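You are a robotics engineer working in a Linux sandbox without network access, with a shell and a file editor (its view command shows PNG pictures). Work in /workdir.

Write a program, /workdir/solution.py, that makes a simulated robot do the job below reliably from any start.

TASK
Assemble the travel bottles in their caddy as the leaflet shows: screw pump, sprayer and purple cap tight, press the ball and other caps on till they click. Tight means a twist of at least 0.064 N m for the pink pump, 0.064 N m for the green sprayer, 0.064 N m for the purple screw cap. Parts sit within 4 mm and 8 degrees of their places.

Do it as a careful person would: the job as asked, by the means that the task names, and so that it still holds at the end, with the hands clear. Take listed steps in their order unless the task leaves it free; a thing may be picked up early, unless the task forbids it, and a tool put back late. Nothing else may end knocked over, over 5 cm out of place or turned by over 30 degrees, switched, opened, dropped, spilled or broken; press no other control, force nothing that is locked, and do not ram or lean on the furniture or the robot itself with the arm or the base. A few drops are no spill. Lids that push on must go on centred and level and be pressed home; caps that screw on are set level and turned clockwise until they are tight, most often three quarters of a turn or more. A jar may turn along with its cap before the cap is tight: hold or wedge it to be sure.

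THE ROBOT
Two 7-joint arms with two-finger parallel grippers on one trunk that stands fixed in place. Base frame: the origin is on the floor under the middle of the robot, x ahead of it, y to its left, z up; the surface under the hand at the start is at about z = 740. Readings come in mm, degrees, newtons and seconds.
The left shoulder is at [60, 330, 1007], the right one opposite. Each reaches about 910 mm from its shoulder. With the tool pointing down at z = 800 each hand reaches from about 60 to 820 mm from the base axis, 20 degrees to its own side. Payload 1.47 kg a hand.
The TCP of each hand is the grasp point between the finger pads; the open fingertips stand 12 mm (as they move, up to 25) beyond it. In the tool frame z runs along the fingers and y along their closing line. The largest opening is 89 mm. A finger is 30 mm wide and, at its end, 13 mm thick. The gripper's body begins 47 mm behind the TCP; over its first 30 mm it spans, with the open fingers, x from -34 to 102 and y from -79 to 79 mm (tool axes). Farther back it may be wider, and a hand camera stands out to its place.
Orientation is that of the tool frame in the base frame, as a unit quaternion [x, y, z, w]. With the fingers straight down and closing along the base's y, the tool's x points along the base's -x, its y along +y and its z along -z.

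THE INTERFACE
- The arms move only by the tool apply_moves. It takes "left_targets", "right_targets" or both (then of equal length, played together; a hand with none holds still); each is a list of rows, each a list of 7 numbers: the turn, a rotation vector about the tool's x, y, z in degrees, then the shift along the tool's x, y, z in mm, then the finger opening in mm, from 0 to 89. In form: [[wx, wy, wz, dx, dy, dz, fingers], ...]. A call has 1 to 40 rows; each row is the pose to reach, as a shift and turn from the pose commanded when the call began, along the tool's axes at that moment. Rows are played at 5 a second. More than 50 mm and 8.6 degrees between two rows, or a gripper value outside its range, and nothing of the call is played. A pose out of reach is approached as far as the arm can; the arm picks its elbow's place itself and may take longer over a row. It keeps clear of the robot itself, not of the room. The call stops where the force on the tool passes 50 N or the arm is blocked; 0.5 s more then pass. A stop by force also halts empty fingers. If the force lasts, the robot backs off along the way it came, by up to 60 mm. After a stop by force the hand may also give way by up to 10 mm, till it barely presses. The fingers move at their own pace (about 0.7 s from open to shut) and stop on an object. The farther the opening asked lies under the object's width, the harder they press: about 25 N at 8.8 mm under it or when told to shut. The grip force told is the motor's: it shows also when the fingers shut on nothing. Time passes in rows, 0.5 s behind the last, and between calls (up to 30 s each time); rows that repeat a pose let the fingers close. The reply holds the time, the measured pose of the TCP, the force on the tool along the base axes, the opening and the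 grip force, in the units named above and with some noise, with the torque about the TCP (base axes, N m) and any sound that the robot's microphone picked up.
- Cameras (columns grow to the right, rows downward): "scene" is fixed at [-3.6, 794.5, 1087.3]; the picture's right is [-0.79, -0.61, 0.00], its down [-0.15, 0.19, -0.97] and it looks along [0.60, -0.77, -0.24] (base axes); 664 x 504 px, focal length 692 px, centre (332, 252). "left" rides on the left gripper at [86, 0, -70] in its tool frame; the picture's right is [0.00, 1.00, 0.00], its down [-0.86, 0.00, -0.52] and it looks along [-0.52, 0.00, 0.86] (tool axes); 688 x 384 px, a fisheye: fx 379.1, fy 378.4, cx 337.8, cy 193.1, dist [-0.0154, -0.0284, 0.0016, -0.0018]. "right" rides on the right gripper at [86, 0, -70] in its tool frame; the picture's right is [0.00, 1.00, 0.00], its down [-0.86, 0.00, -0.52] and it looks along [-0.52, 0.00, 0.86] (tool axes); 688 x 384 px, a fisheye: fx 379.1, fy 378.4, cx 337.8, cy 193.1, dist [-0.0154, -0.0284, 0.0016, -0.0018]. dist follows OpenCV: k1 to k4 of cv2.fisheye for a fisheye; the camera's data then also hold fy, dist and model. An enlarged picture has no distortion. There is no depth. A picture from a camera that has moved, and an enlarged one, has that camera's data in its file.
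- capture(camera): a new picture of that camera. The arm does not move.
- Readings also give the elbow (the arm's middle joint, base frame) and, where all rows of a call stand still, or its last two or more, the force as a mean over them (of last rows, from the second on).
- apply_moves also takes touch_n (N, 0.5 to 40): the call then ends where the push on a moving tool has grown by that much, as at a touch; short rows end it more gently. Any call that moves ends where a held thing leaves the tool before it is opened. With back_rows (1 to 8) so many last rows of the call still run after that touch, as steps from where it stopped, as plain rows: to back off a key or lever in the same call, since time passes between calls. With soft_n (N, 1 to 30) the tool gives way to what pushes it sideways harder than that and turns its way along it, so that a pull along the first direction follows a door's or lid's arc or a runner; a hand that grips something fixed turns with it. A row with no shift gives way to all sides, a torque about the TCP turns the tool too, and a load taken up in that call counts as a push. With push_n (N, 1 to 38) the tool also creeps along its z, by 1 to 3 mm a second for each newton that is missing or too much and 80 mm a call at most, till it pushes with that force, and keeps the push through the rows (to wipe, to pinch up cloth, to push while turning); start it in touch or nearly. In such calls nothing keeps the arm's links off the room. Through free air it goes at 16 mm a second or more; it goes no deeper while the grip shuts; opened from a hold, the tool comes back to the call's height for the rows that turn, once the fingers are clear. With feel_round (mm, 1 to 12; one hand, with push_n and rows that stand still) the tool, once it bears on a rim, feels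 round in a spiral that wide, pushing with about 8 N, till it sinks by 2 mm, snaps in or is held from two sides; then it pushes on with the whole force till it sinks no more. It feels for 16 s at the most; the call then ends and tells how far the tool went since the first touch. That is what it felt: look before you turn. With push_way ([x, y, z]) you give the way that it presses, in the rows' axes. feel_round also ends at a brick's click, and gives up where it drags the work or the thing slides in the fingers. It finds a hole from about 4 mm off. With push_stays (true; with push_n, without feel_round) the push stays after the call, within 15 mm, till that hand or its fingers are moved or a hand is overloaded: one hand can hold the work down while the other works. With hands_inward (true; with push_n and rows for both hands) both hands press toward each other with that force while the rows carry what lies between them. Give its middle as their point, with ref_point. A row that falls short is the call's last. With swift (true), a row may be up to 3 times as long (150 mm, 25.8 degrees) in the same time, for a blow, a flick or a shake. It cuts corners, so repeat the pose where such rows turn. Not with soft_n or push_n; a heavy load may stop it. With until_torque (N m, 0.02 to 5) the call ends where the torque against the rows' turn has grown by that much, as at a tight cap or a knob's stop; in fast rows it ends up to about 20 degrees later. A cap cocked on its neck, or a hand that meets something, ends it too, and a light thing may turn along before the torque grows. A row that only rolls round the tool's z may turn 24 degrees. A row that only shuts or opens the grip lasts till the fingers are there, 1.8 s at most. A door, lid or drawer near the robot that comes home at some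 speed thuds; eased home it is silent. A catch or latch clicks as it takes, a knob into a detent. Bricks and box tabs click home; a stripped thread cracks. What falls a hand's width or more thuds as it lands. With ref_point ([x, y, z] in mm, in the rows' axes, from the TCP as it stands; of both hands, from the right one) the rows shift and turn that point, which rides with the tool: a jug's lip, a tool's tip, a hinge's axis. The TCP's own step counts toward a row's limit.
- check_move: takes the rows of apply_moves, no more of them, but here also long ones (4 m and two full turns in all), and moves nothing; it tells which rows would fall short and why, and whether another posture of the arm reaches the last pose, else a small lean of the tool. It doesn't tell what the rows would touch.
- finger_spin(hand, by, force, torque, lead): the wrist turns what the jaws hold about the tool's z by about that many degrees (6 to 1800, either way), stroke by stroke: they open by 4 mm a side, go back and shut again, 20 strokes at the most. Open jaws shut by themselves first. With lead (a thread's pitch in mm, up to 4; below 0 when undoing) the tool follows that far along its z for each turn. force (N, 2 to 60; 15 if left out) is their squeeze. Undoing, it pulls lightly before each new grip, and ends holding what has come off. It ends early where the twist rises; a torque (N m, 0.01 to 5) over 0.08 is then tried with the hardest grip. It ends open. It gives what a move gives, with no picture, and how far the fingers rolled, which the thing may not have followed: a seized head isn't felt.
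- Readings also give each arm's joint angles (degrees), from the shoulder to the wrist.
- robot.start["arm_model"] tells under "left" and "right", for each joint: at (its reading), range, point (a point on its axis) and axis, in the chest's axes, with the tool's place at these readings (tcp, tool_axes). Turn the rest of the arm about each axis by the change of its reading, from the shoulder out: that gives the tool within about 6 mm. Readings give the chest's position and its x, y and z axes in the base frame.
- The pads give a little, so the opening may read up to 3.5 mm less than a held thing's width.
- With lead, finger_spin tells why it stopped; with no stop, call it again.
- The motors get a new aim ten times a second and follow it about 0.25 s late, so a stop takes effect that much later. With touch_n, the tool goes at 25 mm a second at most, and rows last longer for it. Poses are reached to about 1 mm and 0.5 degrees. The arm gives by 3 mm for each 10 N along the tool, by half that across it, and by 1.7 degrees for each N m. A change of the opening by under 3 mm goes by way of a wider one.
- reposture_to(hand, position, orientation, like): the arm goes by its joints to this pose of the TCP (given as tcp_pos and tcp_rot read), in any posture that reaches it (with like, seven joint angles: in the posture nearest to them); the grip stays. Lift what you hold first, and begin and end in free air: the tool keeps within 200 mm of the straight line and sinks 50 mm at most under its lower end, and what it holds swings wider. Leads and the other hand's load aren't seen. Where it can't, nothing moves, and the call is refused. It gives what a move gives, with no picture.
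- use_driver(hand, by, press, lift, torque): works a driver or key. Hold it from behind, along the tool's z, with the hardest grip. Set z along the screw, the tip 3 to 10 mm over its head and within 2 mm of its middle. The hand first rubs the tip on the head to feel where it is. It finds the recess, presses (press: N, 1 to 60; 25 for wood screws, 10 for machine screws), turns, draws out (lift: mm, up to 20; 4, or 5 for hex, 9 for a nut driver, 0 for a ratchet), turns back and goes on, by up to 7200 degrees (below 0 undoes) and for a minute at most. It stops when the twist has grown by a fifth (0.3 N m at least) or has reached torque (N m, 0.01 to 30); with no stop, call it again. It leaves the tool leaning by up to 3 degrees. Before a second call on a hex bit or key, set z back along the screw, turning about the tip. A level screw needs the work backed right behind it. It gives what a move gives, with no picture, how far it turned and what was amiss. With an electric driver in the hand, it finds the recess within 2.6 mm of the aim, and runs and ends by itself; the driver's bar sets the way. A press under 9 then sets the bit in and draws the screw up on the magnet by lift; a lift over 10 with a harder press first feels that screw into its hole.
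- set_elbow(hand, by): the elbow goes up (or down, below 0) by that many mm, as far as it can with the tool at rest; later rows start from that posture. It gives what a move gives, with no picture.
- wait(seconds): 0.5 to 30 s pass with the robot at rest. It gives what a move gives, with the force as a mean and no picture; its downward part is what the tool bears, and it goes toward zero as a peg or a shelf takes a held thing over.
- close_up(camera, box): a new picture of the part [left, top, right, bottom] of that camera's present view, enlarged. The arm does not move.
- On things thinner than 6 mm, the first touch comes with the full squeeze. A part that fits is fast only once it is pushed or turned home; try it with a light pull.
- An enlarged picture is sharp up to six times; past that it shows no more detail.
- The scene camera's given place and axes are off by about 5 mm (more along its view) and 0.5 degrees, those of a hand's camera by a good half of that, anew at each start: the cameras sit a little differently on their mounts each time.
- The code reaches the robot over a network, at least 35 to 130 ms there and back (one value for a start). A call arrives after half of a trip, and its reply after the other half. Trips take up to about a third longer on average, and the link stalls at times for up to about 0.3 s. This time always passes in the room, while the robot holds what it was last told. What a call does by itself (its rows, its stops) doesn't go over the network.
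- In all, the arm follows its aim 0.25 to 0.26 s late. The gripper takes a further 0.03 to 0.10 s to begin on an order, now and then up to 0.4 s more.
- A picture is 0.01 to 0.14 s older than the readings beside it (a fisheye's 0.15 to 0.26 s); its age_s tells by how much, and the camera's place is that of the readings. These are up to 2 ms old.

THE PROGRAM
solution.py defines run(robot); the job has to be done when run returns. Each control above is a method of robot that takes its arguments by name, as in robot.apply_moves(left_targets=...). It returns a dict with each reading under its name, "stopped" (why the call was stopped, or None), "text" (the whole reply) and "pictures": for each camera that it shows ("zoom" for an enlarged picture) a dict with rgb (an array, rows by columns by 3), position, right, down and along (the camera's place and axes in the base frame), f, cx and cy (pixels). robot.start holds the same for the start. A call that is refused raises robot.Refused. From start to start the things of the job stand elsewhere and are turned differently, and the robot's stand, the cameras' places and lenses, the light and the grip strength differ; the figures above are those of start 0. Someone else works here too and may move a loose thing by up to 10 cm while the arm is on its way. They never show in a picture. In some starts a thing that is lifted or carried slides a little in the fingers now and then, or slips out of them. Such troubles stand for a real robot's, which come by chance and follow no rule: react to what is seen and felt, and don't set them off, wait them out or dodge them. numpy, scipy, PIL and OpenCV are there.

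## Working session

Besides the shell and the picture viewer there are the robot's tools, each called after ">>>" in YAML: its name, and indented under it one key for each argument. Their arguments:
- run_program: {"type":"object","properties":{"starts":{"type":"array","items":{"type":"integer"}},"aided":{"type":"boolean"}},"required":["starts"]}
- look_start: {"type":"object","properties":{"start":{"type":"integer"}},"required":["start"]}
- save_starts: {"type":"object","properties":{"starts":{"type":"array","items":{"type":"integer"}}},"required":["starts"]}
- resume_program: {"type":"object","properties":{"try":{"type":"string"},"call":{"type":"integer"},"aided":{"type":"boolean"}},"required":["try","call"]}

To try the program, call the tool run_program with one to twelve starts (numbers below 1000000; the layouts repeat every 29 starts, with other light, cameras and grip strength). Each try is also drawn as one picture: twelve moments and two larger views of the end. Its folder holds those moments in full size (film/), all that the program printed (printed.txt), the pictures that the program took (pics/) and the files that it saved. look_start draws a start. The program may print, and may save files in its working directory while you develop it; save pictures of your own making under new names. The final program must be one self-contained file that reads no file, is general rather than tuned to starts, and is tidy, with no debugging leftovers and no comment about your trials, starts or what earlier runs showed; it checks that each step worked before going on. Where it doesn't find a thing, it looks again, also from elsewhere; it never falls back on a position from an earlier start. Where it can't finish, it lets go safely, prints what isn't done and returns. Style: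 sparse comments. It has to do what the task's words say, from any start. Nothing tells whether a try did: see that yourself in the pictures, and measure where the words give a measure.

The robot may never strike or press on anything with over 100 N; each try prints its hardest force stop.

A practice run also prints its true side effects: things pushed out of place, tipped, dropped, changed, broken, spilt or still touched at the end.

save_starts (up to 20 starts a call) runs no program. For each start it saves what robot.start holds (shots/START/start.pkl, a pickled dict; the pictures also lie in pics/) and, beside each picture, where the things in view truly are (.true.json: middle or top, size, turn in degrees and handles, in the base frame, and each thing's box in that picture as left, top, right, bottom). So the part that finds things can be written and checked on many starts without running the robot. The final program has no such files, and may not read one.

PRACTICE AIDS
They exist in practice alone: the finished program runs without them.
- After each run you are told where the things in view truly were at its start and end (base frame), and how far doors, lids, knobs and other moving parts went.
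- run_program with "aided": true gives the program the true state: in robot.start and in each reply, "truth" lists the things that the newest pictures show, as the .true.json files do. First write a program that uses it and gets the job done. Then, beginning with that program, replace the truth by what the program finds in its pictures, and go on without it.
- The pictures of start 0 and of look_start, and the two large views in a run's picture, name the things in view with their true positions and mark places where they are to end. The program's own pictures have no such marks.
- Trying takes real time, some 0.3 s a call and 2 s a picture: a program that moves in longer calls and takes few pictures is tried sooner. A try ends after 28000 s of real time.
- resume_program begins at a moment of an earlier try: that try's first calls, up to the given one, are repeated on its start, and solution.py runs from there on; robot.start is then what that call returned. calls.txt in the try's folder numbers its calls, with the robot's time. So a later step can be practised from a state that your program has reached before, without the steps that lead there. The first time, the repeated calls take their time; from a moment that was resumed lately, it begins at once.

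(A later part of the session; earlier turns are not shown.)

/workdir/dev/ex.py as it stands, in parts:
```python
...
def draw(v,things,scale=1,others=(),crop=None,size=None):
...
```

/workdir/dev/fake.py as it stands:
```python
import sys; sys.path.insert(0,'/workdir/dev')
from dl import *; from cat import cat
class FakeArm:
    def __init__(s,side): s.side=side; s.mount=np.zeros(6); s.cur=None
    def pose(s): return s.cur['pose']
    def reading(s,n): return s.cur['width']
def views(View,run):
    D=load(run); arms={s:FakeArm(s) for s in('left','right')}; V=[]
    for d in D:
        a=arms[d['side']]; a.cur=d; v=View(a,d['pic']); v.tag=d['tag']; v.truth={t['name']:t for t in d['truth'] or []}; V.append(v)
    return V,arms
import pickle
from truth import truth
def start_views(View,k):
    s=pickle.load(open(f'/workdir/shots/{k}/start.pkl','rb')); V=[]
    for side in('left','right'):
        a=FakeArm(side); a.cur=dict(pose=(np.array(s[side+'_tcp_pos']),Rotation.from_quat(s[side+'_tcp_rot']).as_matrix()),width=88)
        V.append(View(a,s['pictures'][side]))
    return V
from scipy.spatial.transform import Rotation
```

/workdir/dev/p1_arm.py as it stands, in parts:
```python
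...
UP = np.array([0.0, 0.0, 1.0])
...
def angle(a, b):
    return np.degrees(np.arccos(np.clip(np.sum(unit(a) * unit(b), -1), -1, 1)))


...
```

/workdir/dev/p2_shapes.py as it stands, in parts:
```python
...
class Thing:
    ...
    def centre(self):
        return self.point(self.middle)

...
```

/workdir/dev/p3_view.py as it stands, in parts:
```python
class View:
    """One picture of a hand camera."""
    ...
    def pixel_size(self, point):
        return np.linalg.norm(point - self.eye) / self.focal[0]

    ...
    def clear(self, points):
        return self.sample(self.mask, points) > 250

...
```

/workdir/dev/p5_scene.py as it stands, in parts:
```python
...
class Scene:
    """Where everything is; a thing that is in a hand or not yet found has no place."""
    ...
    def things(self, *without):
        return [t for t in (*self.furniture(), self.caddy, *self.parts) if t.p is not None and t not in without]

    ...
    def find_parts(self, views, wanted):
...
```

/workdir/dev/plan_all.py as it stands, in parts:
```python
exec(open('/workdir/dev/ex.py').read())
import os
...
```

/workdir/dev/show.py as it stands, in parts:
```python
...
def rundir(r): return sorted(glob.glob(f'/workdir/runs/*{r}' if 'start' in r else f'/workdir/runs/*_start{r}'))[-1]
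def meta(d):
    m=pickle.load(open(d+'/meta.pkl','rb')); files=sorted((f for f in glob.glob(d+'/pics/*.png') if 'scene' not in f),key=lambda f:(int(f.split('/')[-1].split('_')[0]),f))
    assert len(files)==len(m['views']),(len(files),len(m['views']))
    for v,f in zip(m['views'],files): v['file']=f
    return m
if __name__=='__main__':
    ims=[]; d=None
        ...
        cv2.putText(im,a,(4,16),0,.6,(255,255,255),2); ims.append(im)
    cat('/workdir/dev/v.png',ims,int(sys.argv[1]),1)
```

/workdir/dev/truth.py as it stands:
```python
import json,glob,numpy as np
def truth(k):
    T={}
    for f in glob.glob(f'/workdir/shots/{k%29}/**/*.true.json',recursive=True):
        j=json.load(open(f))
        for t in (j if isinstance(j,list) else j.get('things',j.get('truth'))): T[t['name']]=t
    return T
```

>>> run_program:
  starts: [92,96,102,105,106,112,93,89,90,99,94,101]
  aided: true

```text
start 92: the program ran to its end; ended at 33 s after 26 calls; force stops 0; side effects: none; picture: runs/019_start92/film.png
truly, at the start (base frame, mm): white bottle caddy middle [466.0, -82.0, 762.0], turned -92.0 degrees; pink travel bottle middle [599.0, 13.0, 786.0], turned -96.0 degrees; green travel bottle middle [412.0, 165.0, 786.0], turned 141.0 degrees; purple travel bottle middle [376.0, -158.0, 786.0], turned 163.0 degrees; pink pump middle [537.0, -257.0, 761.0], turned -176.0 degrees; pink bottle cap middle [310.0, -52.0, 754.0], turned 91.0 degrees; green sprayer middle [402.0, -69.0, 761.0], turned 131.0 degrees; green bottle cap middle [617.0, -61.0, 761.0], turned 11.0 degrees; white roller ball middle [578.0, -172.0, 769.0], turned -92.0 degrees; purple screw cap middle [405.0, -381.0, 752.0], turned 177.0 degrees; wooden pump rack middle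 [576.0, -247.0, 780.0], turned -92.0 degrees; blue felt board middle [496.0, -84.0, 744.0], turned -92.0 degrees; lilac t-shirt middle [597.0, 398.0, 788.0]; white washing basket middle [575.0, 390.0, 785.0], turned -180.0 degrees; folded lilac t-shirt middle [519.0, -584.0, 769.0], turned -89.0 degrees; folded lilac t-shirt middle [536.0, -579.0, 749.0], turned -91.0 degrees
truly, at the end (base frame, mm): white bottle caddy middle [466.0, -82.0, 762.0], turned -92.0 degrees; pink travel bottle middle [599.0, 13.0, 786.0], turned -96.0 degrees; green travel bottle middle [412.0, 165.0, 786.0], turned 141.0 degrees; purple travel bottle middle [376.0, -158.0, 786.0], turned 163.0 degrees; pink pump middle [537.0, -257.0, 761.0], turned -176.0 degrees; pink bottle cap middle [310.0, -52.0, 754.0], turned 91.0 degrees; green sprayer middle [402.0, -69.0, 761.0], turned 131.0 degrees; green bottle cap middle [617.0, -61.0, 761.0], turned 11.0 degrees; white roller ball middle [578.0, -172.0, 769.0], turned -92.0 degrees; purple screw cap middle [405.0, -381.0, 752.0], turned 177.0 degrees; folded lilac t-shirt middle [519.0, -584.0, 769.0], turned -89.0 degrees; folded lilac t-shirt middle [536.0, -579.0, 749.0], turned -91.0 degrees
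Not done: pink bottle, green bottle, purple bottle, pink pump, green sprayer, roller ball, purple screw cap, green cap, pink cap.
finished 0 calls 26 sim 33.1 cpu 17

start 96: the program ran to its end; ended at 30 s after 26 calls; force stops 0; side effects: none; picture: runs/019_start96/film.png
truly, at the start (base frame, mm): white bottle caddy middle [392.0, -62.0, 762.0], turned -17.0 degrees; pink travel bottle middle [530.0, 250.0, 786.0], turned 75.0 degrees; green travel bottle middle [538.0, 164.0, 786.0], turned -105.0 degrees; purple travel bottle middle [317.0, 58.0, 778.0], turned -119.0 degrees; pink pump middle [682.0, 91.0, 771.0], turned 168.0 degrees; pink bottle cap middle [607.0, 34.0, 762.0], turned -83.0 degrees; green sprayer middle [442.0, -197.0, 761.0], turned -110.0 degrees; green bottle cap middle [525.0, 100.0, 761.0], turned -59.0 degrees; white roller ball middle [570.0, -75.0, 769.0], turned -90.0 degrees; purple screw cap middle [496.0, -157.0, 763.0], turned -124.0 degrees; wooden pump rack middle [570.0, -150.0, 780.0], turned -90.0 degrees; blue felt board middle [485.0, 10.0, 744.0], turned -90.0 degrees; folded lilac t-shirt middle [519.0, -484.0, 769.0], turned -89.0 degrees; folded lilac t-shirt middle [536.0, -479.0, 749.0], turned -91.0 degrees
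truly, at the end (base frame, mm): white bottle caddy middle [392.0, -62.0, 762.0], turned -17.0 degrees; pink travel bottle middle [530.0, 250.0, 786.0], turned 75.0 degrees; green travel bottle middle [538.0, 164.0, 786.0], turned -105.0 degrees; purple travel bottle middle [317.0, 58.0, 778.0], turned -119.0 degrees; pink pump middle [682.0, 91.0, 771.0], turned 168.0 degrees; pink bottle cap middle [607.0, 34.0, 762.0], turned -83.0 degrees; green sprayer middle [442.0, -197.0, 761.0], turned -110.0 degrees; green bottle cap middle [525.0, 100.0, 761.0], turned -59.0 degrees; white roller ball middle [570.0, -75.0, 769.0], turned -90.0 degrees; purple screw cap middle [496.0, -157.0, 763.0], turned -124.0 degrees; folded lilac t-shirt middle [519.0, -484.0, 769.0], turned -89.0 degrees; folded lilac t-shirt middle [536.0, -479.0, 749.0], turned -91.0 degrees; white washing basket middle [575.0, 490.0, 785.0], turned -180.0 degrees; lilac t-shirt middle [597.0, 498.0, 788.0]
Not done: pink bottle, green bottle, purple bottle, pink pump, green sprayer, roller ball, purple screw cap, green cap, pink cap.
finished 0 calls 26 sim 30.3 cpu 17

start 102: the program ran to its end; ended at 35 s after 26 calls; force stops 0; side effects: none; picture: runs/019_start102/film.png
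truly, at the start (base frame, mm): white bottle caddy middle [569.0, 142.0, 762.0], turned 75.0 degrees; pink travel bottle middle [356.0, -64.0, 786.0], turned 162.0 degrees; green travel bottle middle [349.0, 97.0, 786.0], turned -97.0 degrees; purple travel bottle middle [482.0, 160.0, 786.0], turned 112.0 degrees; pink pump middle [309.0, -280.0, 765.0], turned -121.0 degrees; pink bottle cap middle [620.0, -295.0, 752.0], turned -90.0 degrees; green sprayer middle [517.0, -413.0, 758.0], turned 119.0 degrees; green bottle cap middle [479.0, -281.0, 761.0], turned 172.0 degrees; white roller ball middle [541.0, -165.0, 769.0], turned -93.0 degrees; purple screw cap middle [502.0, -19.0, 763.0], turned 48.0 degrees; wooden pump rack middle [538.0, -241.0, 780.0], turned -93.0 degrees; blue felt board middle [460.0, -77.0, 744.0], turned -93.0 degrees; folded lilac t-shirt middle [469.0, -584.0, 769.0], turned -89.0 degrees; lilac t-shirt middle [547.0, 398.0, 788.0]; white washing basket middle [525.0, 390.0, 785.0], turned -180.0 degrees; folded lilac t-shirt middle [486.0, -579.0, 749.0], turned -91.0 degrees
truly, at the end (base frame, mm): white bottle caddy middle [569.0, 142.0, 762.0], turned 75.0 degrees; pink travel bottle middle [356.0, -64.0, 786.0], turned 162.0 degrees; green travel bottle middle [349.0, 97.0, 786.0], turned -97.0 degrees; purple travel bottle middle [482.0, 160.0, 786.0], turned 112.0 degrees; pink pump middle [309.0, -280.0, 765.0], turned -121.0 degrees; pink bottle cap middle [620.0, -295.0, 752.0], turned -90.0 degrees; green sprayer middle [517.0, -413.0, 758.0], turned 119.0 degrees; green bottle cap middle [479.0, -281.0, 761.0], turned 172.0 degrees; white roller ball middle [541.0, -165.0, 769.0], turned -93.0 degrees; purple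 screw cap middle [502.0, -19.0, 763.0], turned 48.0 degrees; folded lilac t-shirt middle [469.0, -584.0, 769.0], turned -89.0 degrees; folded lilac t-shirt middle [486.0, -579.0, 749.0], turned -91.0 degrees; lilac t-shirt middle [547.0, 398.0, 788.0]; white washing basket middle [525.0, 390.0, 785.0], turned -180.0 degrees
Not done: pink bottle, green bottle, purple bottle, pink pump, green sprayer, roller ball, purple screw cap, green cap, pink cap.
finished 0 calls 26 sim 34.7 cpu 17

start 105: the program ran to its end; ended at 31 s after 26 calls; force stops 0; side effects: none; picture: runs/019_start105/film.png
truly, at the start (base frame, mm): white bottle caddy middle [357.0, 14.0, 762.0], turned -14.0 degrees; pink travel bottle middle [620.0, 166.0, 757.0], turned -91.0 degrees; green travel bottle middle [489.0, 228.0, 786.0], turned 72.0 degrees; purple travel bottle middle [438.0, 165.0, 786.0], turned -132.0 degrees; pink pump middle [574.0, -10.0, 754.0], turned 81.0 degrees; pink bottle cap middle [610.0, 45.0, 754.0], turned -69.0 degrees; green sprayer middle [637.0, -198.0, 758.0], turned 17.0 degrees; green bottle cap middle [514.0, 65.0, 761.0], turned -144.0 degrees; white roller ball middle [520.0, -25.0, 769.0], turned -90.0 degrees; purple screw cap middle [411.0, -132.0, 763.0], turned -25.0 degrees; wooden pump rack middle [520.0, -100.0, 780.0], turned -90.0 degrees; blue felt board middle [435.0, 60.0, 744.0], turned -90.0 degrees; folded lilac t-shirt middle [469.0, -434.0, 769.0], turned -89.0 degrees; folded lilac t-shirt middle [486.0, -429.0, 749.0], turned -91.0 degrees; travel bottle leaflet middle [751.0, -18.0, 873.0], turned -92.0 degrees; lilac t-shirt middle [547.0, 548.0, 788.0]
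truly, at the end (base frame, mm): white bottle caddy middle [357.0, 14.0, 762.0], turned -14.0 degrees; pink travel bottle middle [620.0, 166.0, 757.0], turned -91.0 degrees; green travel bottle middle [489.0, 228.0, 786.0], turned 72.0 degrees; purple travel bottle middle [438.0, 165.0, 786.0], turned -132.0 degrees; pink pump middle [574.0, -10.0, 754.0], turned 81.0 degrees; pink bottle cap middle [610.0, 45.0, 754.0], turned -69.0 degrees; green sprayer middle [637.0, -198.0, 758.0], turned 17.0 degrees; green bottle cap middle [514.0, 65.0, 761.0], turned -144.0 degrees; white roller ball middle [520.0, -25.0, 769.0], turned -90.0 degrees; purple screw cap middle [411.0, -132.0, 763.0], turned -25.0 degrees; folded lilac t-shirt middle [469.0, -434.0, 769.0], turned -89.0 degrees; folded lilac t-shirt middle [486.0, -429.0, 749.0], turned -91.0 degrees; lilac t-shirt middle [547.0, 548.0, 788.0]; white washing basket middle [525.0, 540.0, 785.0], turned -180.0 degrees
Not done: pink bottle, green bottle, purple bottle, pink pump, green sprayer, roller ball, purple screw cap, green cap, pink cap.
finished 0 calls 26 sim 30.6 cpu 18

start 106: the program ran to its end; ended at 30 s after 26 calls; force stops 0; side effects: none; picture: runs/019_start106/film.png
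truly, at the start (base frame, mm): white bottle caddy middle [388.0, -122.0, 762.0], turned 104.0 degrees; pink travel bottle middle [331.0, 46.0, 786.0], turned -125.0 degrees; green travel bottle middle [303.0, 137.0, 786.0], turned -171.0 degrees; purple travel bottle middle [506.0, 149.0, 786.0], turned 80.0 degrees; pink pump middle [596.0, -257.0, 754.0], turned 26.0 degrees; pink bottle cap middle [429.0, -325.0, 762.0], turned 153.0 degrees; green sprayer middle [550.0, 46.0, 761.0], turned 167.0 degrees; green bottle cap middle [567.0, -77.0, 761.0], turned 151.0 degrees; white roller ball middle [524.0, -133.0, 769.0], turned -89.0 degrees; purple screw cap middle [253.0, -95.0, 755.0], turned -117.0 degrees; wooden pump rack middle [526.0, -209.0, 780.0], turned -89.0 degrees; folded lilac t-shirt middle [469.0, -534.0, 769.0], turned -89.0 degrees; folded lilac t-shirt middle [486.0, -529.0, 749.0], turned -91.0 degrees; blue felt board middle [437.0, -50.0, 744.0], turned -89.0 degrees; travel bottle leaflet middle [742.0, -58.0, 873.0], turned -93.0 degrees
truly, at the end (base frame, mm): white bottle caddy middle [388.0, -122.0, 762.0], turned 104.0 degrees; pink travel bottle middle [331.0, 46.0, 786.0], turned -125.0 degrees; green travel bottle middle [303.0, 137.0, 786.0], turned -171.0 degrees; purple travel bottle middle [506.0, 149.0, 786.0], turned 80.0 degrees; pink pump middle [596.0, -257.0, 754.0], turned 26.0 degrees; pink bottle cap middle [429.0, -325.0, 762.0], turned 153.0 degrees; green sprayer middle [550.0, 46.0, 761.0], turned 167.0 degrees; green bottle cap middle [567.0, -77.0, 761.0], turned 151.0 degrees; white roller ball middle [524.0, -133.0, 769.0], turned -89.0 degrees; purple screw cap middle [253.0, -95.0, 755.0], turned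 -117.0 degrees; folded lilac t-shirt middle [469.0, -534.0, 769.0], turned -89.0 degrees; folded lilac t-shirt middle [486.0, -529.0, 749.0], turned -91.0 degrees; lilac t-shirt middle [547.0, 448.0, 788.0]; white washing basket middle [525.0, 440.0, 785.0], turned -180.0 degrees
Not done: pink bottle, green bottle, purple bottle, pink pump, green sprayer, roller ball, purple screw cap, green cap, pink cap.
finished 0 calls 26 sim 29.7 cpu 18

start 112: the program ran to its end; ended at 29 s after 26 calls; force stops 0; side effects: none; picture: runs/019_start112/film.png
truly, at the start (base frame, mm): white bottle caddy middle [656.0, 20.0, 762.0], turned 175.0 degrees; pink travel bottle middle [473.0, 237.0, 786.0], turned -129.0 degrees; green travel bottle middle [582.0, 174.0, 786.0], turned -142.0 degrees; purple travel bottle middle [639.0, 242.0, 786.0], turned -53.0 degrees; pink pump middle [591.0, 95.0, 762.0], turned -174.0 degrees; pink bottle cap middle [496.0, -305.0, 762.0], turned -107.0 degrees; green sprayer middle [637.0, -227.0, 767.0], turned 95.0 degrees; green bottle cap middle [424.0, -261.0, 753.0], turned -97.0 degrees; white roller ball middle [680.0, -122.0, 769.0], turned -90.0 degrees; purple screw cap middle [761.0, -61.0, 752.0], turned 85.0 degrees; wooden pump rack middle [680.0, -198.0, 780.0], turned -90.0 degrees; blue felt board middle [595.0, -37.0, 744.0], turned -90.0 degrees; white washing basket middle [675.0, 440.0, 785.0], turned -180.0 degrees; lilac t-shirt middle [697.0, 448.0, 788.0]
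truly, at the end (base frame, mm): white bottle caddy middle [656.0, 20.0, 762.0], turned 175.0 degrees; pink travel bottle middle [473.0, 237.0, 786.0], turned -129.0 degrees; green travel bottle middle [582.0, 174.0, 786.0], turned -142.0 degrees; purple travel bottle middle [639.0, 242.0, 786.0], turned -53.0 degrees; pink pump middle [591.0, 95.0, 762.0], turned -174.0 degrees; pink bottle cap middle [496.0, -305.0, 762.0], turned -107.0 degrees; green sprayer middle [637.0, -227.0, 767.0], turned 95.0 degrees; green bottle cap middle [424.0, -261.0, 753.0], turned -97.0 degrees; white roller ball middle [680.0, -122.0, 769.0], turned -90.0 degrees; purple screw cap middle [761.0, -61.0, 752.0], turned 85.0 degrees
Not done: pink bottle, green bottle, purple bottle, pink pump, green sprayer, roller ball, purple screw cap, green cap, pink cap.
finished 0 calls 26 sim 29.0 cpu 17

start 93: the program ran to its end; ended at 29 s after 26 calls; force stops 0; side effects: none; picture: runs/019_start93/film.png
truly, at the start (base frame, mm): white bottle caddy middle [482.0, 1.0, 762.0], turned -115.0 degrees; pink travel bottle middle [780.0, 13.0, 757.0], turned -91.0 degrees; green travel bottle middle [566.0, 222.0, 786.0], turned 167.0 degrees; purple travel bottle middle [632.0, 338.0, 780.0], turned 157.0 degrees; pink pump middle [646.0, -236.0, 769.0], turned 6.0 degrees; pink bottle cap middle [506.0, -244.0, 762.0], turned 96.0 degrees; green sprayer middle [493.0, -122.0, 766.0], turned -172.0 degrees; green bottle cap middle [699.0, 64.0, 761.0], turned 59.0 degrees; white roller ball middle [681.0, -58.0, 769.0], turned -90.0 degrees; purple screw cap middle [604.0, -46.0, 763.0], turned -86.0 degrees; wooden pump rack middle [681.0, -134.0,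 780.0], turned -90.0 degrees; folded lilac t-shirt middle [619.0, -484.0, 769.0], turned -89.0 degrees; folded lilac t-shirt middle [636.0, -479.0, 749.0], turned -91.0 degrees; blue felt board middle [597.0, 27.0, 744.0], turned -90.0 degrees
truly, at the end (base frame, mm): white bottle caddy middle [482.0, 1.0, 762.0], turned -115.0 degrees; pink travel bottle middle [780.0, 13.0, 757.0], turned -91.0 degrees; green travel bottle middle [566.0, 222.0, 786.0], turned 167.0 degrees; purple travel bottle middle [632.0, 338.0, 780.0], turned 157.0 degrees; pink pump middle [646.0, -236.0, 769.0], turned 6.0 degrees; pink bottle cap middle [506.0, -244.0, 762.0], turned 96.0 degrees; green sprayer middle [493.0, -122.0, 766.0], turned -172.0 degrees; green bottle cap middle [699.0, 64.0, 761.0], turned 59.0 degrees; white roller ball middle [681.0, -58.0, 769.0], turned -90.0 degrees; purple screw cap middle [604.0, -46.0, 763.0], turned -86.0 degrees
^^^^^^^^^^^^^^^^^^^^^^^^^^^^^^^^^^^^^^^^^^^^^^^^
  File "solution.py", line 1684, in g
    r = f(self, *a, **k)
  File "solution.py", line 957, in find_parts
    fit(twin, near, (3, 2, 1.5))
    ~~~^^^^^^^^^^^^^^^^^^^^^^^^^
  File "solution.py", line 1708, in fit
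    c = thing.centre; r = _fit(thing, views, *a, **k)
                          ~~~~^^^^^^^^^^^^^^^^^^^^^^^
  File "solution.py", line 559, in fit
    points, normals, offset, contrast = (np.concatenate(column) for column in zip(*found))
    ^^^^^^^^^^^^^^^^^^^^^^^^^^^^^^^^^
ValueError: not enough values to unpack (expected 4, got 0)

finished 0 calls 26 sim 29.4 cpu 8

start 89: the program ran to its end; ended at 34 s after 26 calls; force stops 0; side effects: none; picture: runs/019_start89/film.png
truly, at the start (base frame, mm): white bottle caddy middle [472.0, 387.0, 762.0], turned 17.0 degrees; pink travel bottle middle [266.0, 236.0, 786.0], turned 15.0 degrees; green travel bottle middle [456.0, 184.0, 786.0], turned 100.0 degrees; purple travel bottle middle [324.0, 53.0, 786.0], turned -103.0 degrees; pink pump middle [298.0, -74.0, 761.0], turned 102.0 degrees; pink bottle cap middle [448.0, 101.0, 762.0], turned 14.0 degrees; green sprayer middle [287.0, -46.0, 766.0], turned -140.0 degrees; green bottle cap middle [214.0, 24.0, 753.0], turned -110.0 degrees; white roller ball middle [475.0, 42.0, 769.0], turned -91.0 degrees; purple screw cap middle [384.0, 132.0, 763.0], turned 88.0 degrees; lilac t-shirt middle [498.0, 598.0, 788.0]; white washing basket middle [475.0, 590.0, 785.0], turned 180.0 degrees; wooden pump rack middle [473.0, -34.0, 780.0], turned -91.0 degrees; blue felt board middle [391.0, 128.0, 744.0], turned -91.0 degrees; travel bottle leaflet middle [716.0, 129.0, 873.0], turned -91.0 degrees
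truly, at the end (base frame, mm): white bottle caddy middle [472.0, 387.0, 762.0], turned 17.0 degrees; pink travel bottle middle [266.0, 236.0, 786.0], turned 15.0 degrees; green travel bottle middle [456.0, 184.0, 786.0], turned 100.0 degrees; purple travel bottle middle [324.0, 53.0, 786.0], turned -103.0 degrees; pink pump middle [298.0, -74.0, 761.0], turned 102.0 degrees; pink bottle cap middle [448.0, 101.0, 762.0], turned 14.0 degrees; green sprayer middle [287.0, -46.0, 766.0], turned -140.0 degrees; green bottle cap middle [214.0, 24.0, 753.0], turned -110.0 degrees; white roller ball middle [475.0, 42.0, 769.0], turned -91.0 degrees; purple screw cap middle [384.0, 132.0, 763.0], turned 88.0 degrees; folded lilac t-shirt middle [419.0, -384.0, 769.0], turned -89.0 degrees; lilac t-shirt middle [498.0, 598.0, 788.0]; white washing basket middle [475.0, 590.0, 785.0], turned 180.0 degrees; folded lilac t-shirt middle [436.0, -379.0, 749.0], turned -91.0 degrees
Not done: pink bottle, green bottle, purple bottle, pink pump, green sprayer, roller ball, purple screw cap, green cap, pink cap.
finished 0 calls 26 sim 33.5 cpu 18

start 90: the program ran to its end; ended at 30 s after 26 calls; force stops 0; side effects: none; picture: runs/019_start90/film.png
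truly, at the start (base frame, mm): white bottle caddy middle [356.0, -64.0, 762.0], turned -101.0 degrees; pink travel bottle middle [667.0, 166.0, 757.0], turned 88.0 degrees; green travel bottle middle [518.0, 315.0, 778.0], turned -157.0 degrees; purple travel bottle middle [662.0, -16.0, 778.0], turned 171.0 degrees; pink pump middle [627.0, -15.0, 765.0], turned 71.0 degrees; pink bottle cap middle [325.0, 97.0, 754.0], turned 67.0 degrees; green sprayer middle [645.0, 101.0, 758.0], turned -11.0 degrees; green bottle cap middle [488.0, -269.0, 761.0], turned 166.0 degrees; white roller ball middle [570.0, -75.0, 769.0], turned -90.0 degrees; purple screw cap middle [331.0, -228.0, 755.0], turned -168.0 degrees; wooden pump rack middle [570.0, -150.0, 780.0], turned -90.0 degrees; blue felt board middle [485.0, 10.0, 744.0], turned -90.0 degrees; folded lilac t-shirt middle [519.0, -484.0, 769.0], turned -89.0 degrees; folded lilac t-shirt middle [536.0, -479.0, 749.0], turned -91.0 degrees
truly, at the end (base frame, mm): white bottle caddy middle [356.0, -64.0, 762.0], turned -101.0 degrees; pink travel bottle middle [667.0, 166.0, 757.0], turned 88.0 degrees; green travel bottle middle [518.0, 315.0, 778.0], turned -157.0 degrees; purple travel bottle middle [662.0, -16.0, 778.0], turned 171.0 degrees; pink pump middle [627.0, -15.0, 765.0], turned 71.0 degrees; pink bottle cap middle [325.0, 97.0, 754.0], turned 67.0 degrees; green sprayer middle [645.0, 101.0, 758.0], turned -11.0 degrees; green bottle cap middle [488.0, -269.0, 761.0], turned 166.0 degrees; white roller ball middle [570.0, -75.0, 769.0], turned -90.0 degrees; purple screw cap middle [331.0, -228.0, 755.0], turned -168.0 degrees; folded lilac t-shirt middle [519.0, -484.0, 769.0], turned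 -89.0 degrees; folded lilac t-shirt middle [536.0, -479.0, 749.0], turned -91.0 degrees; white washing basket middle [575.0, 490.0, 785.0], turned -180.0 degrees; lilac t-shirt middle [597.0, 498.0, 788.0]
Not done: pink bottle, green bottle, purple bottle, pink pump, green sprayer, roller ball, purple screw cap, green cap, pink cap.
finished 0 calls 26 sim 30.0 cpu 19

start 99: the program ran to its end; ended at 30 s after 26 calls; force stops 0; side effects: none; picture: runs/019_start99/film.png
truly, at the start (base frame, mm): white bottle caddy middle [402.0, 220.0, 762.0], turned 103.0 degrees; pink travel bottle middle [631.0, 166.0, 786.0], turned -56.0 degrees; green travel bottle middle [543.0, 229.0, 786.0], turned 120.0 degrees; purple travel bottle middle [577.0, 334.0, 786.0], turned 70.0 degrees; pink pump middle [394.0, -109.0, 762.0], turned -92.0 degrees; pink bottle cap middle [418.0, -65.0, 762.0], turned 50.0 degrees; green sprayer middle [797.0, -185.0, 758.0], turned -119.0 degrees; green bottle cap middle [687.0, 164.0, 753.0], turned 90.0 degrees; white roller ball middle [616.0, -21.0, 769.0], turned -90.0 degrees; purple screw cap middle [395.0, 17.0, 763.0], turned 167.0 degrees; wooden pump rack middle [616.0, -97.0, 780.0], turned -90.0 degrees; blue felt board middle [531.0, 64.0, 744.0], turned -90.0 degrees
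truly, at the end (base frame, mm): white bottle caddy middle [402.0, 220.0, 762.0], turned 103.0 degrees; pink travel bottle middle [631.0, 166.0, 786.0], turned -56.0 degrees; green travel bottle middle [543.0, 229.0, 786.0], turned 120.0 degrees; purple travel bottle middle [577.0, 334.0, 786.0], turned 70.0 degrees; pink pump middle [394.0, -109.0, 762.0], turned -92.0 degrees; pink bottle cap middle [418.0, -65.0, 762.0], turned 50.0 degrees; green sprayer middle [797.0, -185.0, 758.0], turned -119.0 degrees; green bottle cap middle [687.0, 164.0, 753.0], turned 90.0 degrees; white roller ball middle [616.0, -21.0, 769.0], turned -90.0 degrees; purple screw cap middle [395.0, 17.0, 763.0], turned 167.0 degrees; folded lilac t-shirt middle [569.0, -434.0, 769.0], turned -89.0 degrees
Not done: pink bottle, green bottle, purple bottle, pink pump, green sprayer, roller ball, purple screw cap, green cap, pink cap.
finished 0 calls 26 sim 30.3 cpu 17

start 94: the program ran to its end; ended at 30 s after 26 calls; force stops 0; side effects: none; picture: runs/019_start94/film.png
truly, at the start (base frame, mm): white bottle caddy middle [492.0, -46.0, 762.0], turned -112.0 degrees; pink travel bottle middle [401.0, 208.0, 786.0], turned 91.0 degrees; green travel bottle middle [672.0, 154.0, 786.0], turned -65.0 degrees; purple travel bottle middle [561.0, 220.0, 786.0], turned 92.0 degrees; pink pump middle [708.0, 77.0, 757.0], turned -178.0 degrees; pink bottle cap middle [361.0, -88.0, 753.0], turned -98.0 degrees; green sprayer middle [756.0, -229.0, 758.0], turned 7.0 degrees; green bottle cap middle [479.0, -224.0, 761.0], turned -38.0 degrees; white roller ball middle [620.0, -125.0, 769.0], turned -90.0 degrees; purple screw cap middle [709.0, -259.0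, 755.0], turned 84.0 degrees; wooden pump rack middle [620.0, -200.0, 780.0], turned -90.0 degrees; blue felt board middle [535.0, -40.0, 744.0], turned -90.0 degrees; white washing basket middle [625.0, 440.0, 785.0], turned -180.0 degrees; lilac t-shirt middle [647.0, 448.0, 788.0]
truly, at the end (base frame, mm): white bottle caddy middle [492.0, -46.0, 762.0], turned -112.0 degrees; pink travel bottle middle [401.0, 208.0, 786.0], turned 91.0 degrees; green travel bottle middle [672.0, 154.0, 786.0], turned -65.0 degrees; purple travel bottle middle [561.0, 220.0, 786.0], turned 92.0 degrees; pink pump middle [708.0, 77.0, 757.0], turned -178.0 degrees; pink bottle cap middle [361.0, -88.0, 753.0], turned -98.0 degrees; green sprayer middle [756.0, -229.0, 758.0], turned 7.0 degrees; green bottle cap middle [479.0, -224.0, 761.0], turned -38.0 degrees; white roller ball middle [620.0, -125.0, 769.0], turned -90.0 degrees; purple screw cap middle [709.0, -259.0, 755.0], turned 84.0 degrees; folded lilac t-shirt middle [569.0, -534.0, 769.0], turned -89.0 degrees; folded lilac t-shirt middle [586.0, -529.0, 749.0], turned -91.0 degrees
Not done: pink bottle, green bottle, purple bottle, pink pump, green sprayer, roller ball, purple screw cap, green cap, pink cap.
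finished 0 calls 26 sim 30.0 cpu 19

start 101: the program ran to its end; ended at 32 s after 26 calls; force stops 0; side effects: none; picture: runs/019_start101/film.png
truly, at the start (base frame, mm): white bottle caddy middle [510.0, 132.0, 762.0], turned 177.0 degrees; pink travel bottle middle [471.0, 323.0, 786.0], turned 164.0 degrees; green travel bottle middle [566.0, 296.0, 786.0], turned -53.0 degrees; purple travel bottle middle [312.0, 448.0, 757.0], turned 3.0 degrees; pink pump middle [344.0, 140.0, 765.0], turned -106.0 degrees; pink bottle cap middle [264.0, -83.0, 754.0], turned -160.0 degrees; green sprayer middle [327.0, 10.0, 766.0], turned 177.0 degrees; green bottle cap middle [357.0, 198.0, 761.0], turned -49.0 degrees; white roller ball middle [520.0, 25.0, 769.0], turned -90.0 degrees; purple screw cap middle [353.0, -94.0, 763.0], turned 112.0 degrees; wooden pump rack middle [520.0, -50.0, 780.0], turned -90.0 degrees; lilac t-shirt middle [547.0, 598.0, 788.0]; white washing basket middle [525.0, 590.0, 785.0], turned -180.0 degrees; blue felt board middle [435.0, 110.0, 744.0], turned -90.0 degrees
truly, at the end (base frame, mm): white bottle caddy middle [510.0, 132.0, 762.0], turned 177.0 degrees; pink travel bottle middle [471.0, 323.0, 786.0], turned 164.0 degrees; green travel bottle middle [566.0, 296.0, 786.0], turned -53.0 degrees; purple travel bottle middle [312.0, 448.0, 757.0], turned 3.0 degrees; pink pump middle [344.0, 140.0, 765.0], turned -106.0 degrees; pink bottle cap middle [264.0, -83.0, 754.0], turned -160.0 degrees; green sprayer middle [327.0, 10.0, 766.0], turned 177.0 degrees; green bottle cap middle [357.0, 198.0, 761.0], turned -49.0 degrees; white roller ball middle [520.0, 25.0, 769.0], turned -90.0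 degrees; purple screw cap middle [353.0, -94.0, 763.0], turned 112.0 degrees; folded lilac t-shirt middle [469.0, -384.0, 769.0], turned -89.0 degrees; folded lilac t-shirt middle [486.0, -379.0, 749.0], turned -91.0 degrees; lilac t-shirt middle [547.0, 598.0, 788.0]; white washing basket middle [525.0, 590.0, 785.0], turned -180.0 degrees
Not done: pink bottle, green bottle, purple bottle, pink pump, green sprayer, roller ball, purple screw cap, green cap, pink cap.
finished 0 calls 26 sim 32.2 cpu 16
```

```bash
cd /workdir/dev; cat > errs.py <<'E'
import sys,re,glob,pickle,numpy as np
from truth import truth
TN={'pink bottle':'pink travel bottle','green bottle':'green travel bottle','purple bottle':'purple travel bottle','roller ball':'white roller ball','green cap':'green bottle cap','pink cap':'pink bottle cap','caddy':'white bottle caddy','rack':'wooden pump rack'}
for d in sorted(glob.glob(f'/workdir/runs/{sys.argv[1]}_start*')):
    k=int(d.split('start')[1]); out=[]; n=0
    for l in open(d+'/log.txt'):
        m=re.match(r'\s+found (.*?) p\[.*tilt ([\d.]+).*ERR\[(.*?)\] truetilt (\d+)',l)
        if m:
            n+=1; e=np.array(m[3].split(),float); dt=float(m[2])-float(m[4])
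            if np.linalg.norm(e)>2 or abs(dt)>4: out.append(f'{m[1]} {e} tilt {m[2]}/{m[4]}')
    print(k,k%29,n,out)
E
python3 errs.py 019; cat > crops.py <<'E'
exec(open('/workdir/dev/ex.py').read())
import show
class A0:
    def __init__(s,side,m): s.side=side; s.mount,s.cast=m; s.cur=None
    def pose(s): return s.cur['pose']
    def reading(s,n): return s.cur['width']
def load_run(r):
    m=show.meta(show.rundir(r)); arms={s:A0(s,m['mounts'][s]) for s in('left','right')}; V=[]
    for d in m['views']:
        a=arms[d['side']]; a.cur=d; pic=dict(d['pic']); pic['rgb']=cv2.imread(d['file'])[...,::-1].copy(); v=View(a,pic); v.n=d['n']; v.truth=d['truth']; V.append(v)
    sc=Scene()
    for t in [sc.board,sc.leaflet,sc.basket,sc.shirt,sc.rack,sc.caddy,*sc.parts]:
        if t.name in m['things']: t.p,t.R=m['things'][t.name]
    return sc,V
if __name__=='__main__':
    ims=[]
    for a in sys.argv[1:]:
        r,name=a.split(':'); sc,V=load_run(r); name=name.replace('_',' '); c=np.array(truth(int(r.split('start')[-1]))[TN.get(name,name)]['centre'])
        vs=sorted([v for v in V[2:] if v.clear(c[None])[0]],key=lambda v:v.pixel_size(c))[:4]
        for v in vs: ims.append(draw(v,[t for t in sc.things() if t.name in(name,'leaflet','shirt','basket')],3,crop=(c,90),size=340))
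        ims+=[ims[-1]*0]*(4-len(vs))
    cat('/workdir/dev/v.png',ims,4,1)
E
python3 crops.py 92:pink_pump 96:pink_pump 102:green_sprayer 105:green_sprayer 106:pink_pump 112:green_sprayer
```

```text
101 14 11 []
102 15 11 []
105 18 11 []
106 19 11 ['purple screw cap [-2.2  0.3  0.1] tilt 0.0/0']
112 25 10 []
89 2 11 ['green cap [-2.4  0.  -0.6] tilt 0.0/0']
90 3 11 []
92 5 11 ['pink pump [-0.9  0.  -2.3] tilt 87.9/90']
93 6 3 []
94 7 11 ['green sprayer [ 0.1  1.9 -1.1] tilt 105.5/106']
96 9 11 []
99 12 11 ['green sprayer [-1.7  2.3  1.3] tilt 106.0/106', 'green cap [-0.2  1.1 -1.1] tilt 15.5/0']
```

View /workdir/dev/v.png

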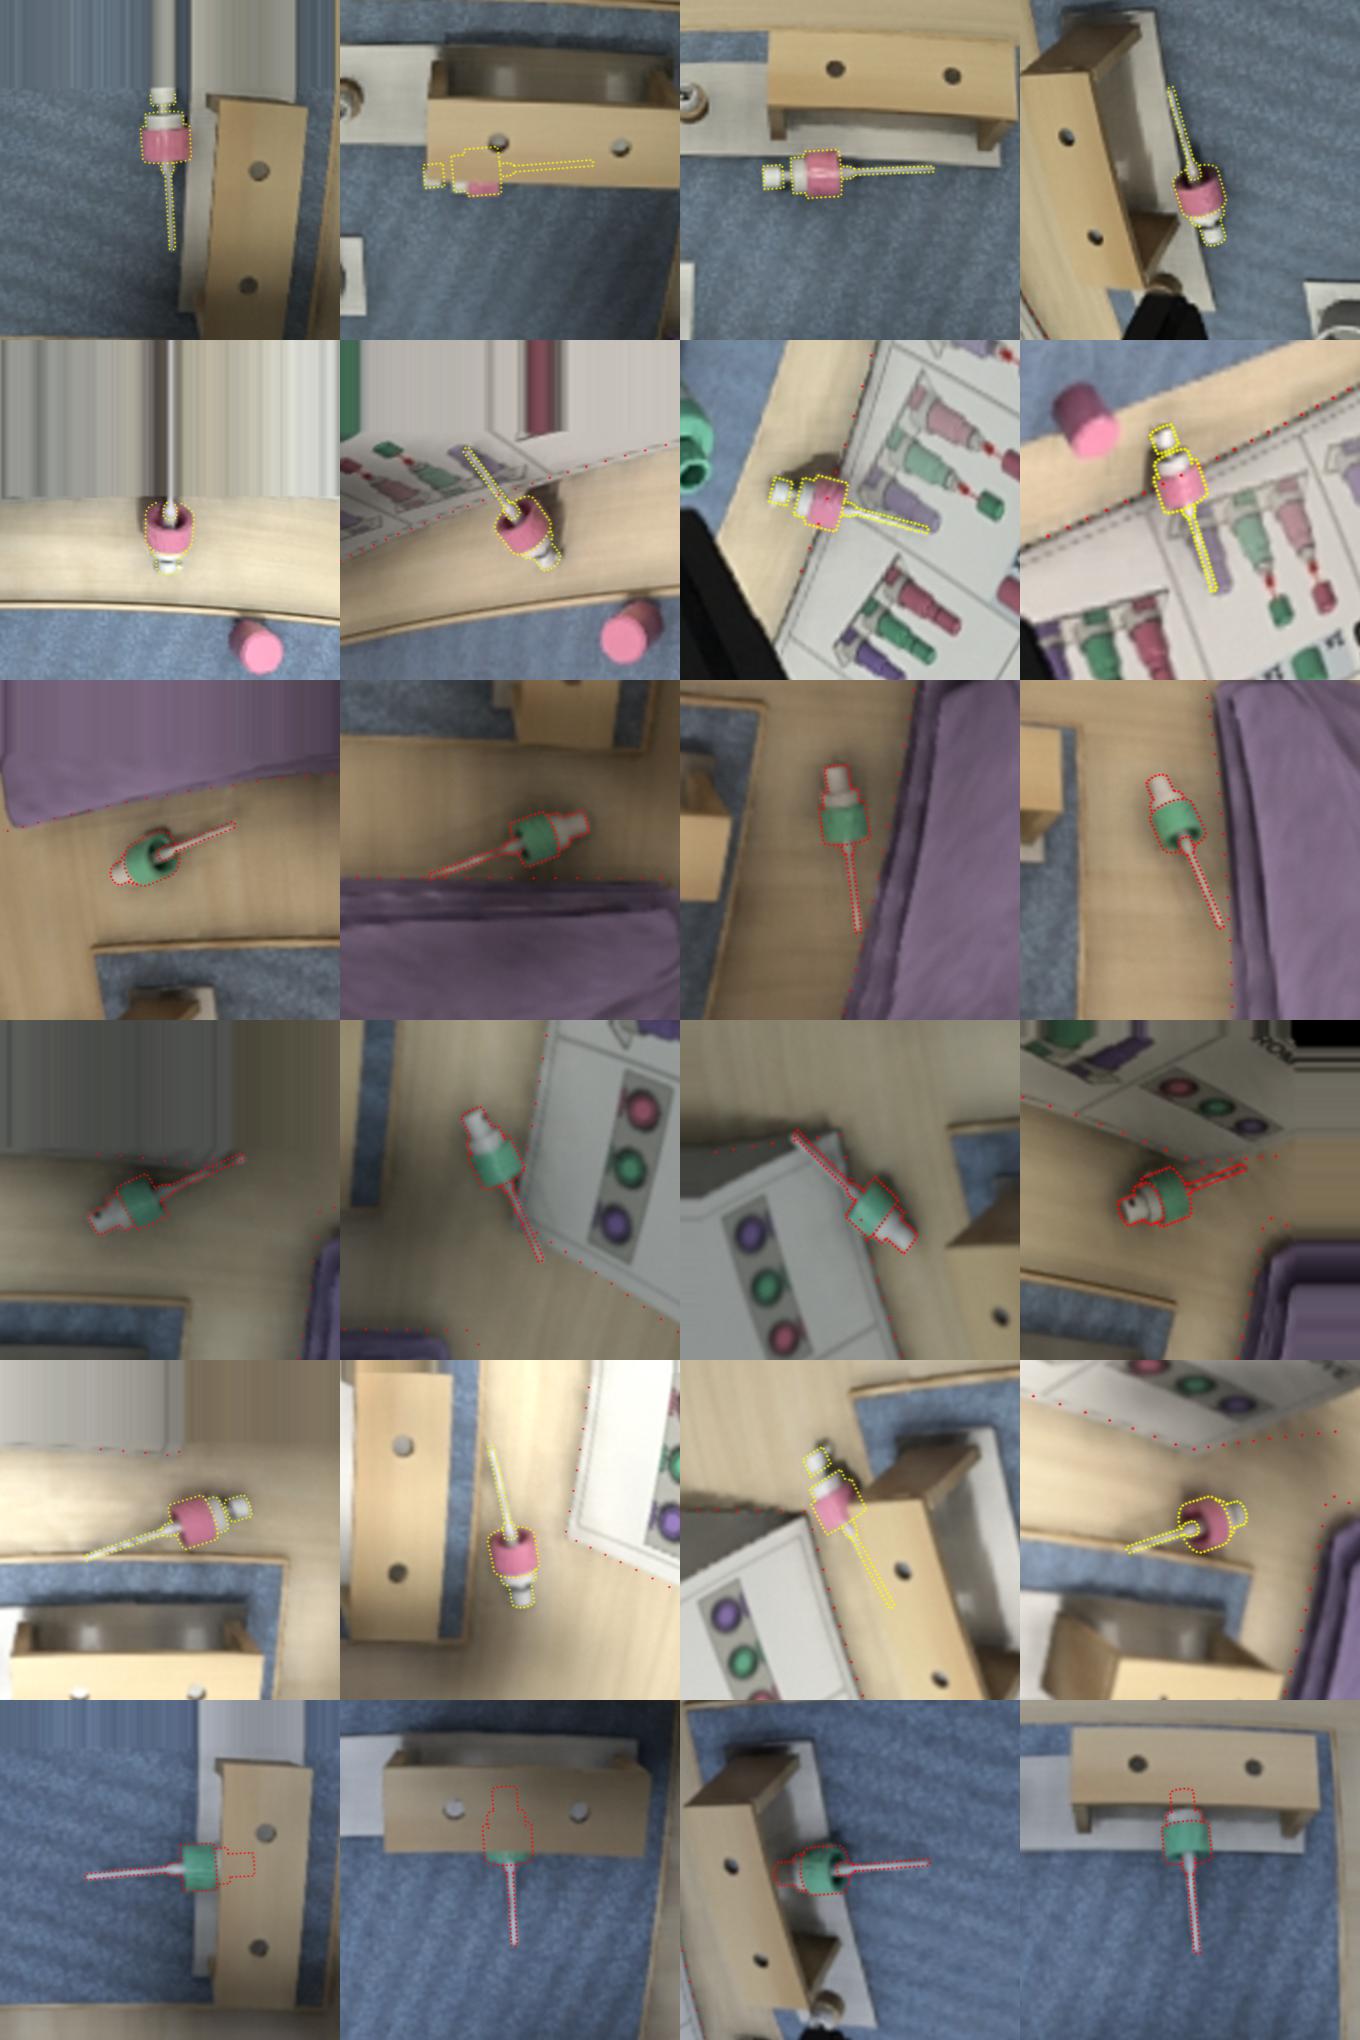

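```bash
cd /workdir/dev; grep found ../runs/019_start112/log.txt | cut -c1-60; cat > refind.py <<'E'
from crops import *
def refind(r,verbose=True):
    sc,V=load_run(r); V=V[:10]
    g=sc.guesses
    def gg(part,spot,views):
        f=g(part,spot,views)
        if verbose and part.name in sys.argv[2].replace('_',' '): print(part.name,spot,[(round(float(s),2),t.centre.round(),round(angle(t.axis,UP))) for s,t in f])
        return f
    sc.guesses=gg
    sc.find_parts(V,sc.parts)
    return sc,V
if __name__=='__main__': refind(sys.argv[1])
E
python3 refind.py 112 purple_screw_cap; python3 refind.py 93 pink_bottle 2>&1 | tail -22 | grep -v '^ ' ; python3 crops.py 112:purple_screw_cap 93:pink_travel_bottle 99:green_cap
```

```text
     found leaflet p[822.1   7.2 739.1] tilt 0.0 az -10
     found basket p[673.7 440.7 739.1] tilt 0.0 az 0
     found shirt p[ 616.6 -531.   739.1] tilt 0.0 az -0
     found rack p[ 679.9 -197.8  747.1] tilt 0.0 az -90 ERR[
     found caddy p[655.7  20.4 747.1] tilt 0.0 az 175 ERR[-0
     found pink bottle p[472.7 237.3 747.5] tilt 0.0 az 0 ER
     found green bottle p[581.4 174.7 747.4] tilt 0.0 az -0 
     found purple bottle p[638.9 242.3 747.3] tilt 0.0 az -0
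     found pink pump p[590.4 100.9 761.5] tilt 93.5 az 96 ER
     found green sprayer p[ 643.1 -226.6  765.9] tilt 89.8 a
     found roller ball p[ 680.1 -122.3  758.1] tilt 0.0 az 0
     found green cap p[ 423.7 -260.7  739.1] tilt 0.0 az 0 E
     found pink cap p[ 495.7 -305.2  747.1] tilt 0.0 az -0 E
purple screw cap [641.81 248.28 739.06] [(0.35, array([639., 240., 759.]), 7), (0.31, array([637., 239., 759.]), 86)]
purple screw cap [760.35 -62.28 739.06] [(0.57, array([766., -58., 746.]), 20), (0.59, array([771., -57., 742.]), 89)]
purple screw cap [ 573.83 -386.41  739.06] [(0.18, array([ 570., -399.,  755.]), 27), (0.17, array([ 563., -401.,  752.]), 92)]
purple screw cap [ 493.83 -386.03  739.06] [(0.17, array([ 480., -400.,  755.]), 22), (0.14, array([ 504., -401.,  750.]), 90)]
purple screw cap [ 548.83 -386.29  739.06] [(0.16, array([ 546., -397.,  758.]), 26), (0.16, array([ 556., -401.,  751.]), 89)]
purple screw cap [ 518.83 -386.15  739.06] [(0.13, array([ 510., -398.,  758.]), 24), (0.15, array([ 533., -401.,  751.]), 89)]
pink bottle [ 504.09 -241.56  747.35] [(0.14, array([ 509., -248.,  784.]), 4), (0.13, array([ 519., -260.,  765.]), 91), (0.16, array([ 504., -222.,  779.]), 50)]
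pink bottle [751.56  16.09 739.35] [(0.37, array([762.,  15., 772.]), 13), (0.55, array([775.,  12., 756.]), 93), (0.41, array([771.,  13., 763.]), 53)]
pink bottle [ 643.99 -252.9   747.35] [(0.11, array([ 653., -250.,  785.]), 12), (0.11, array([ 648., -271.,  760.]), 97), (0.13, array([ 653., -235.,  785.]), 27)]
```

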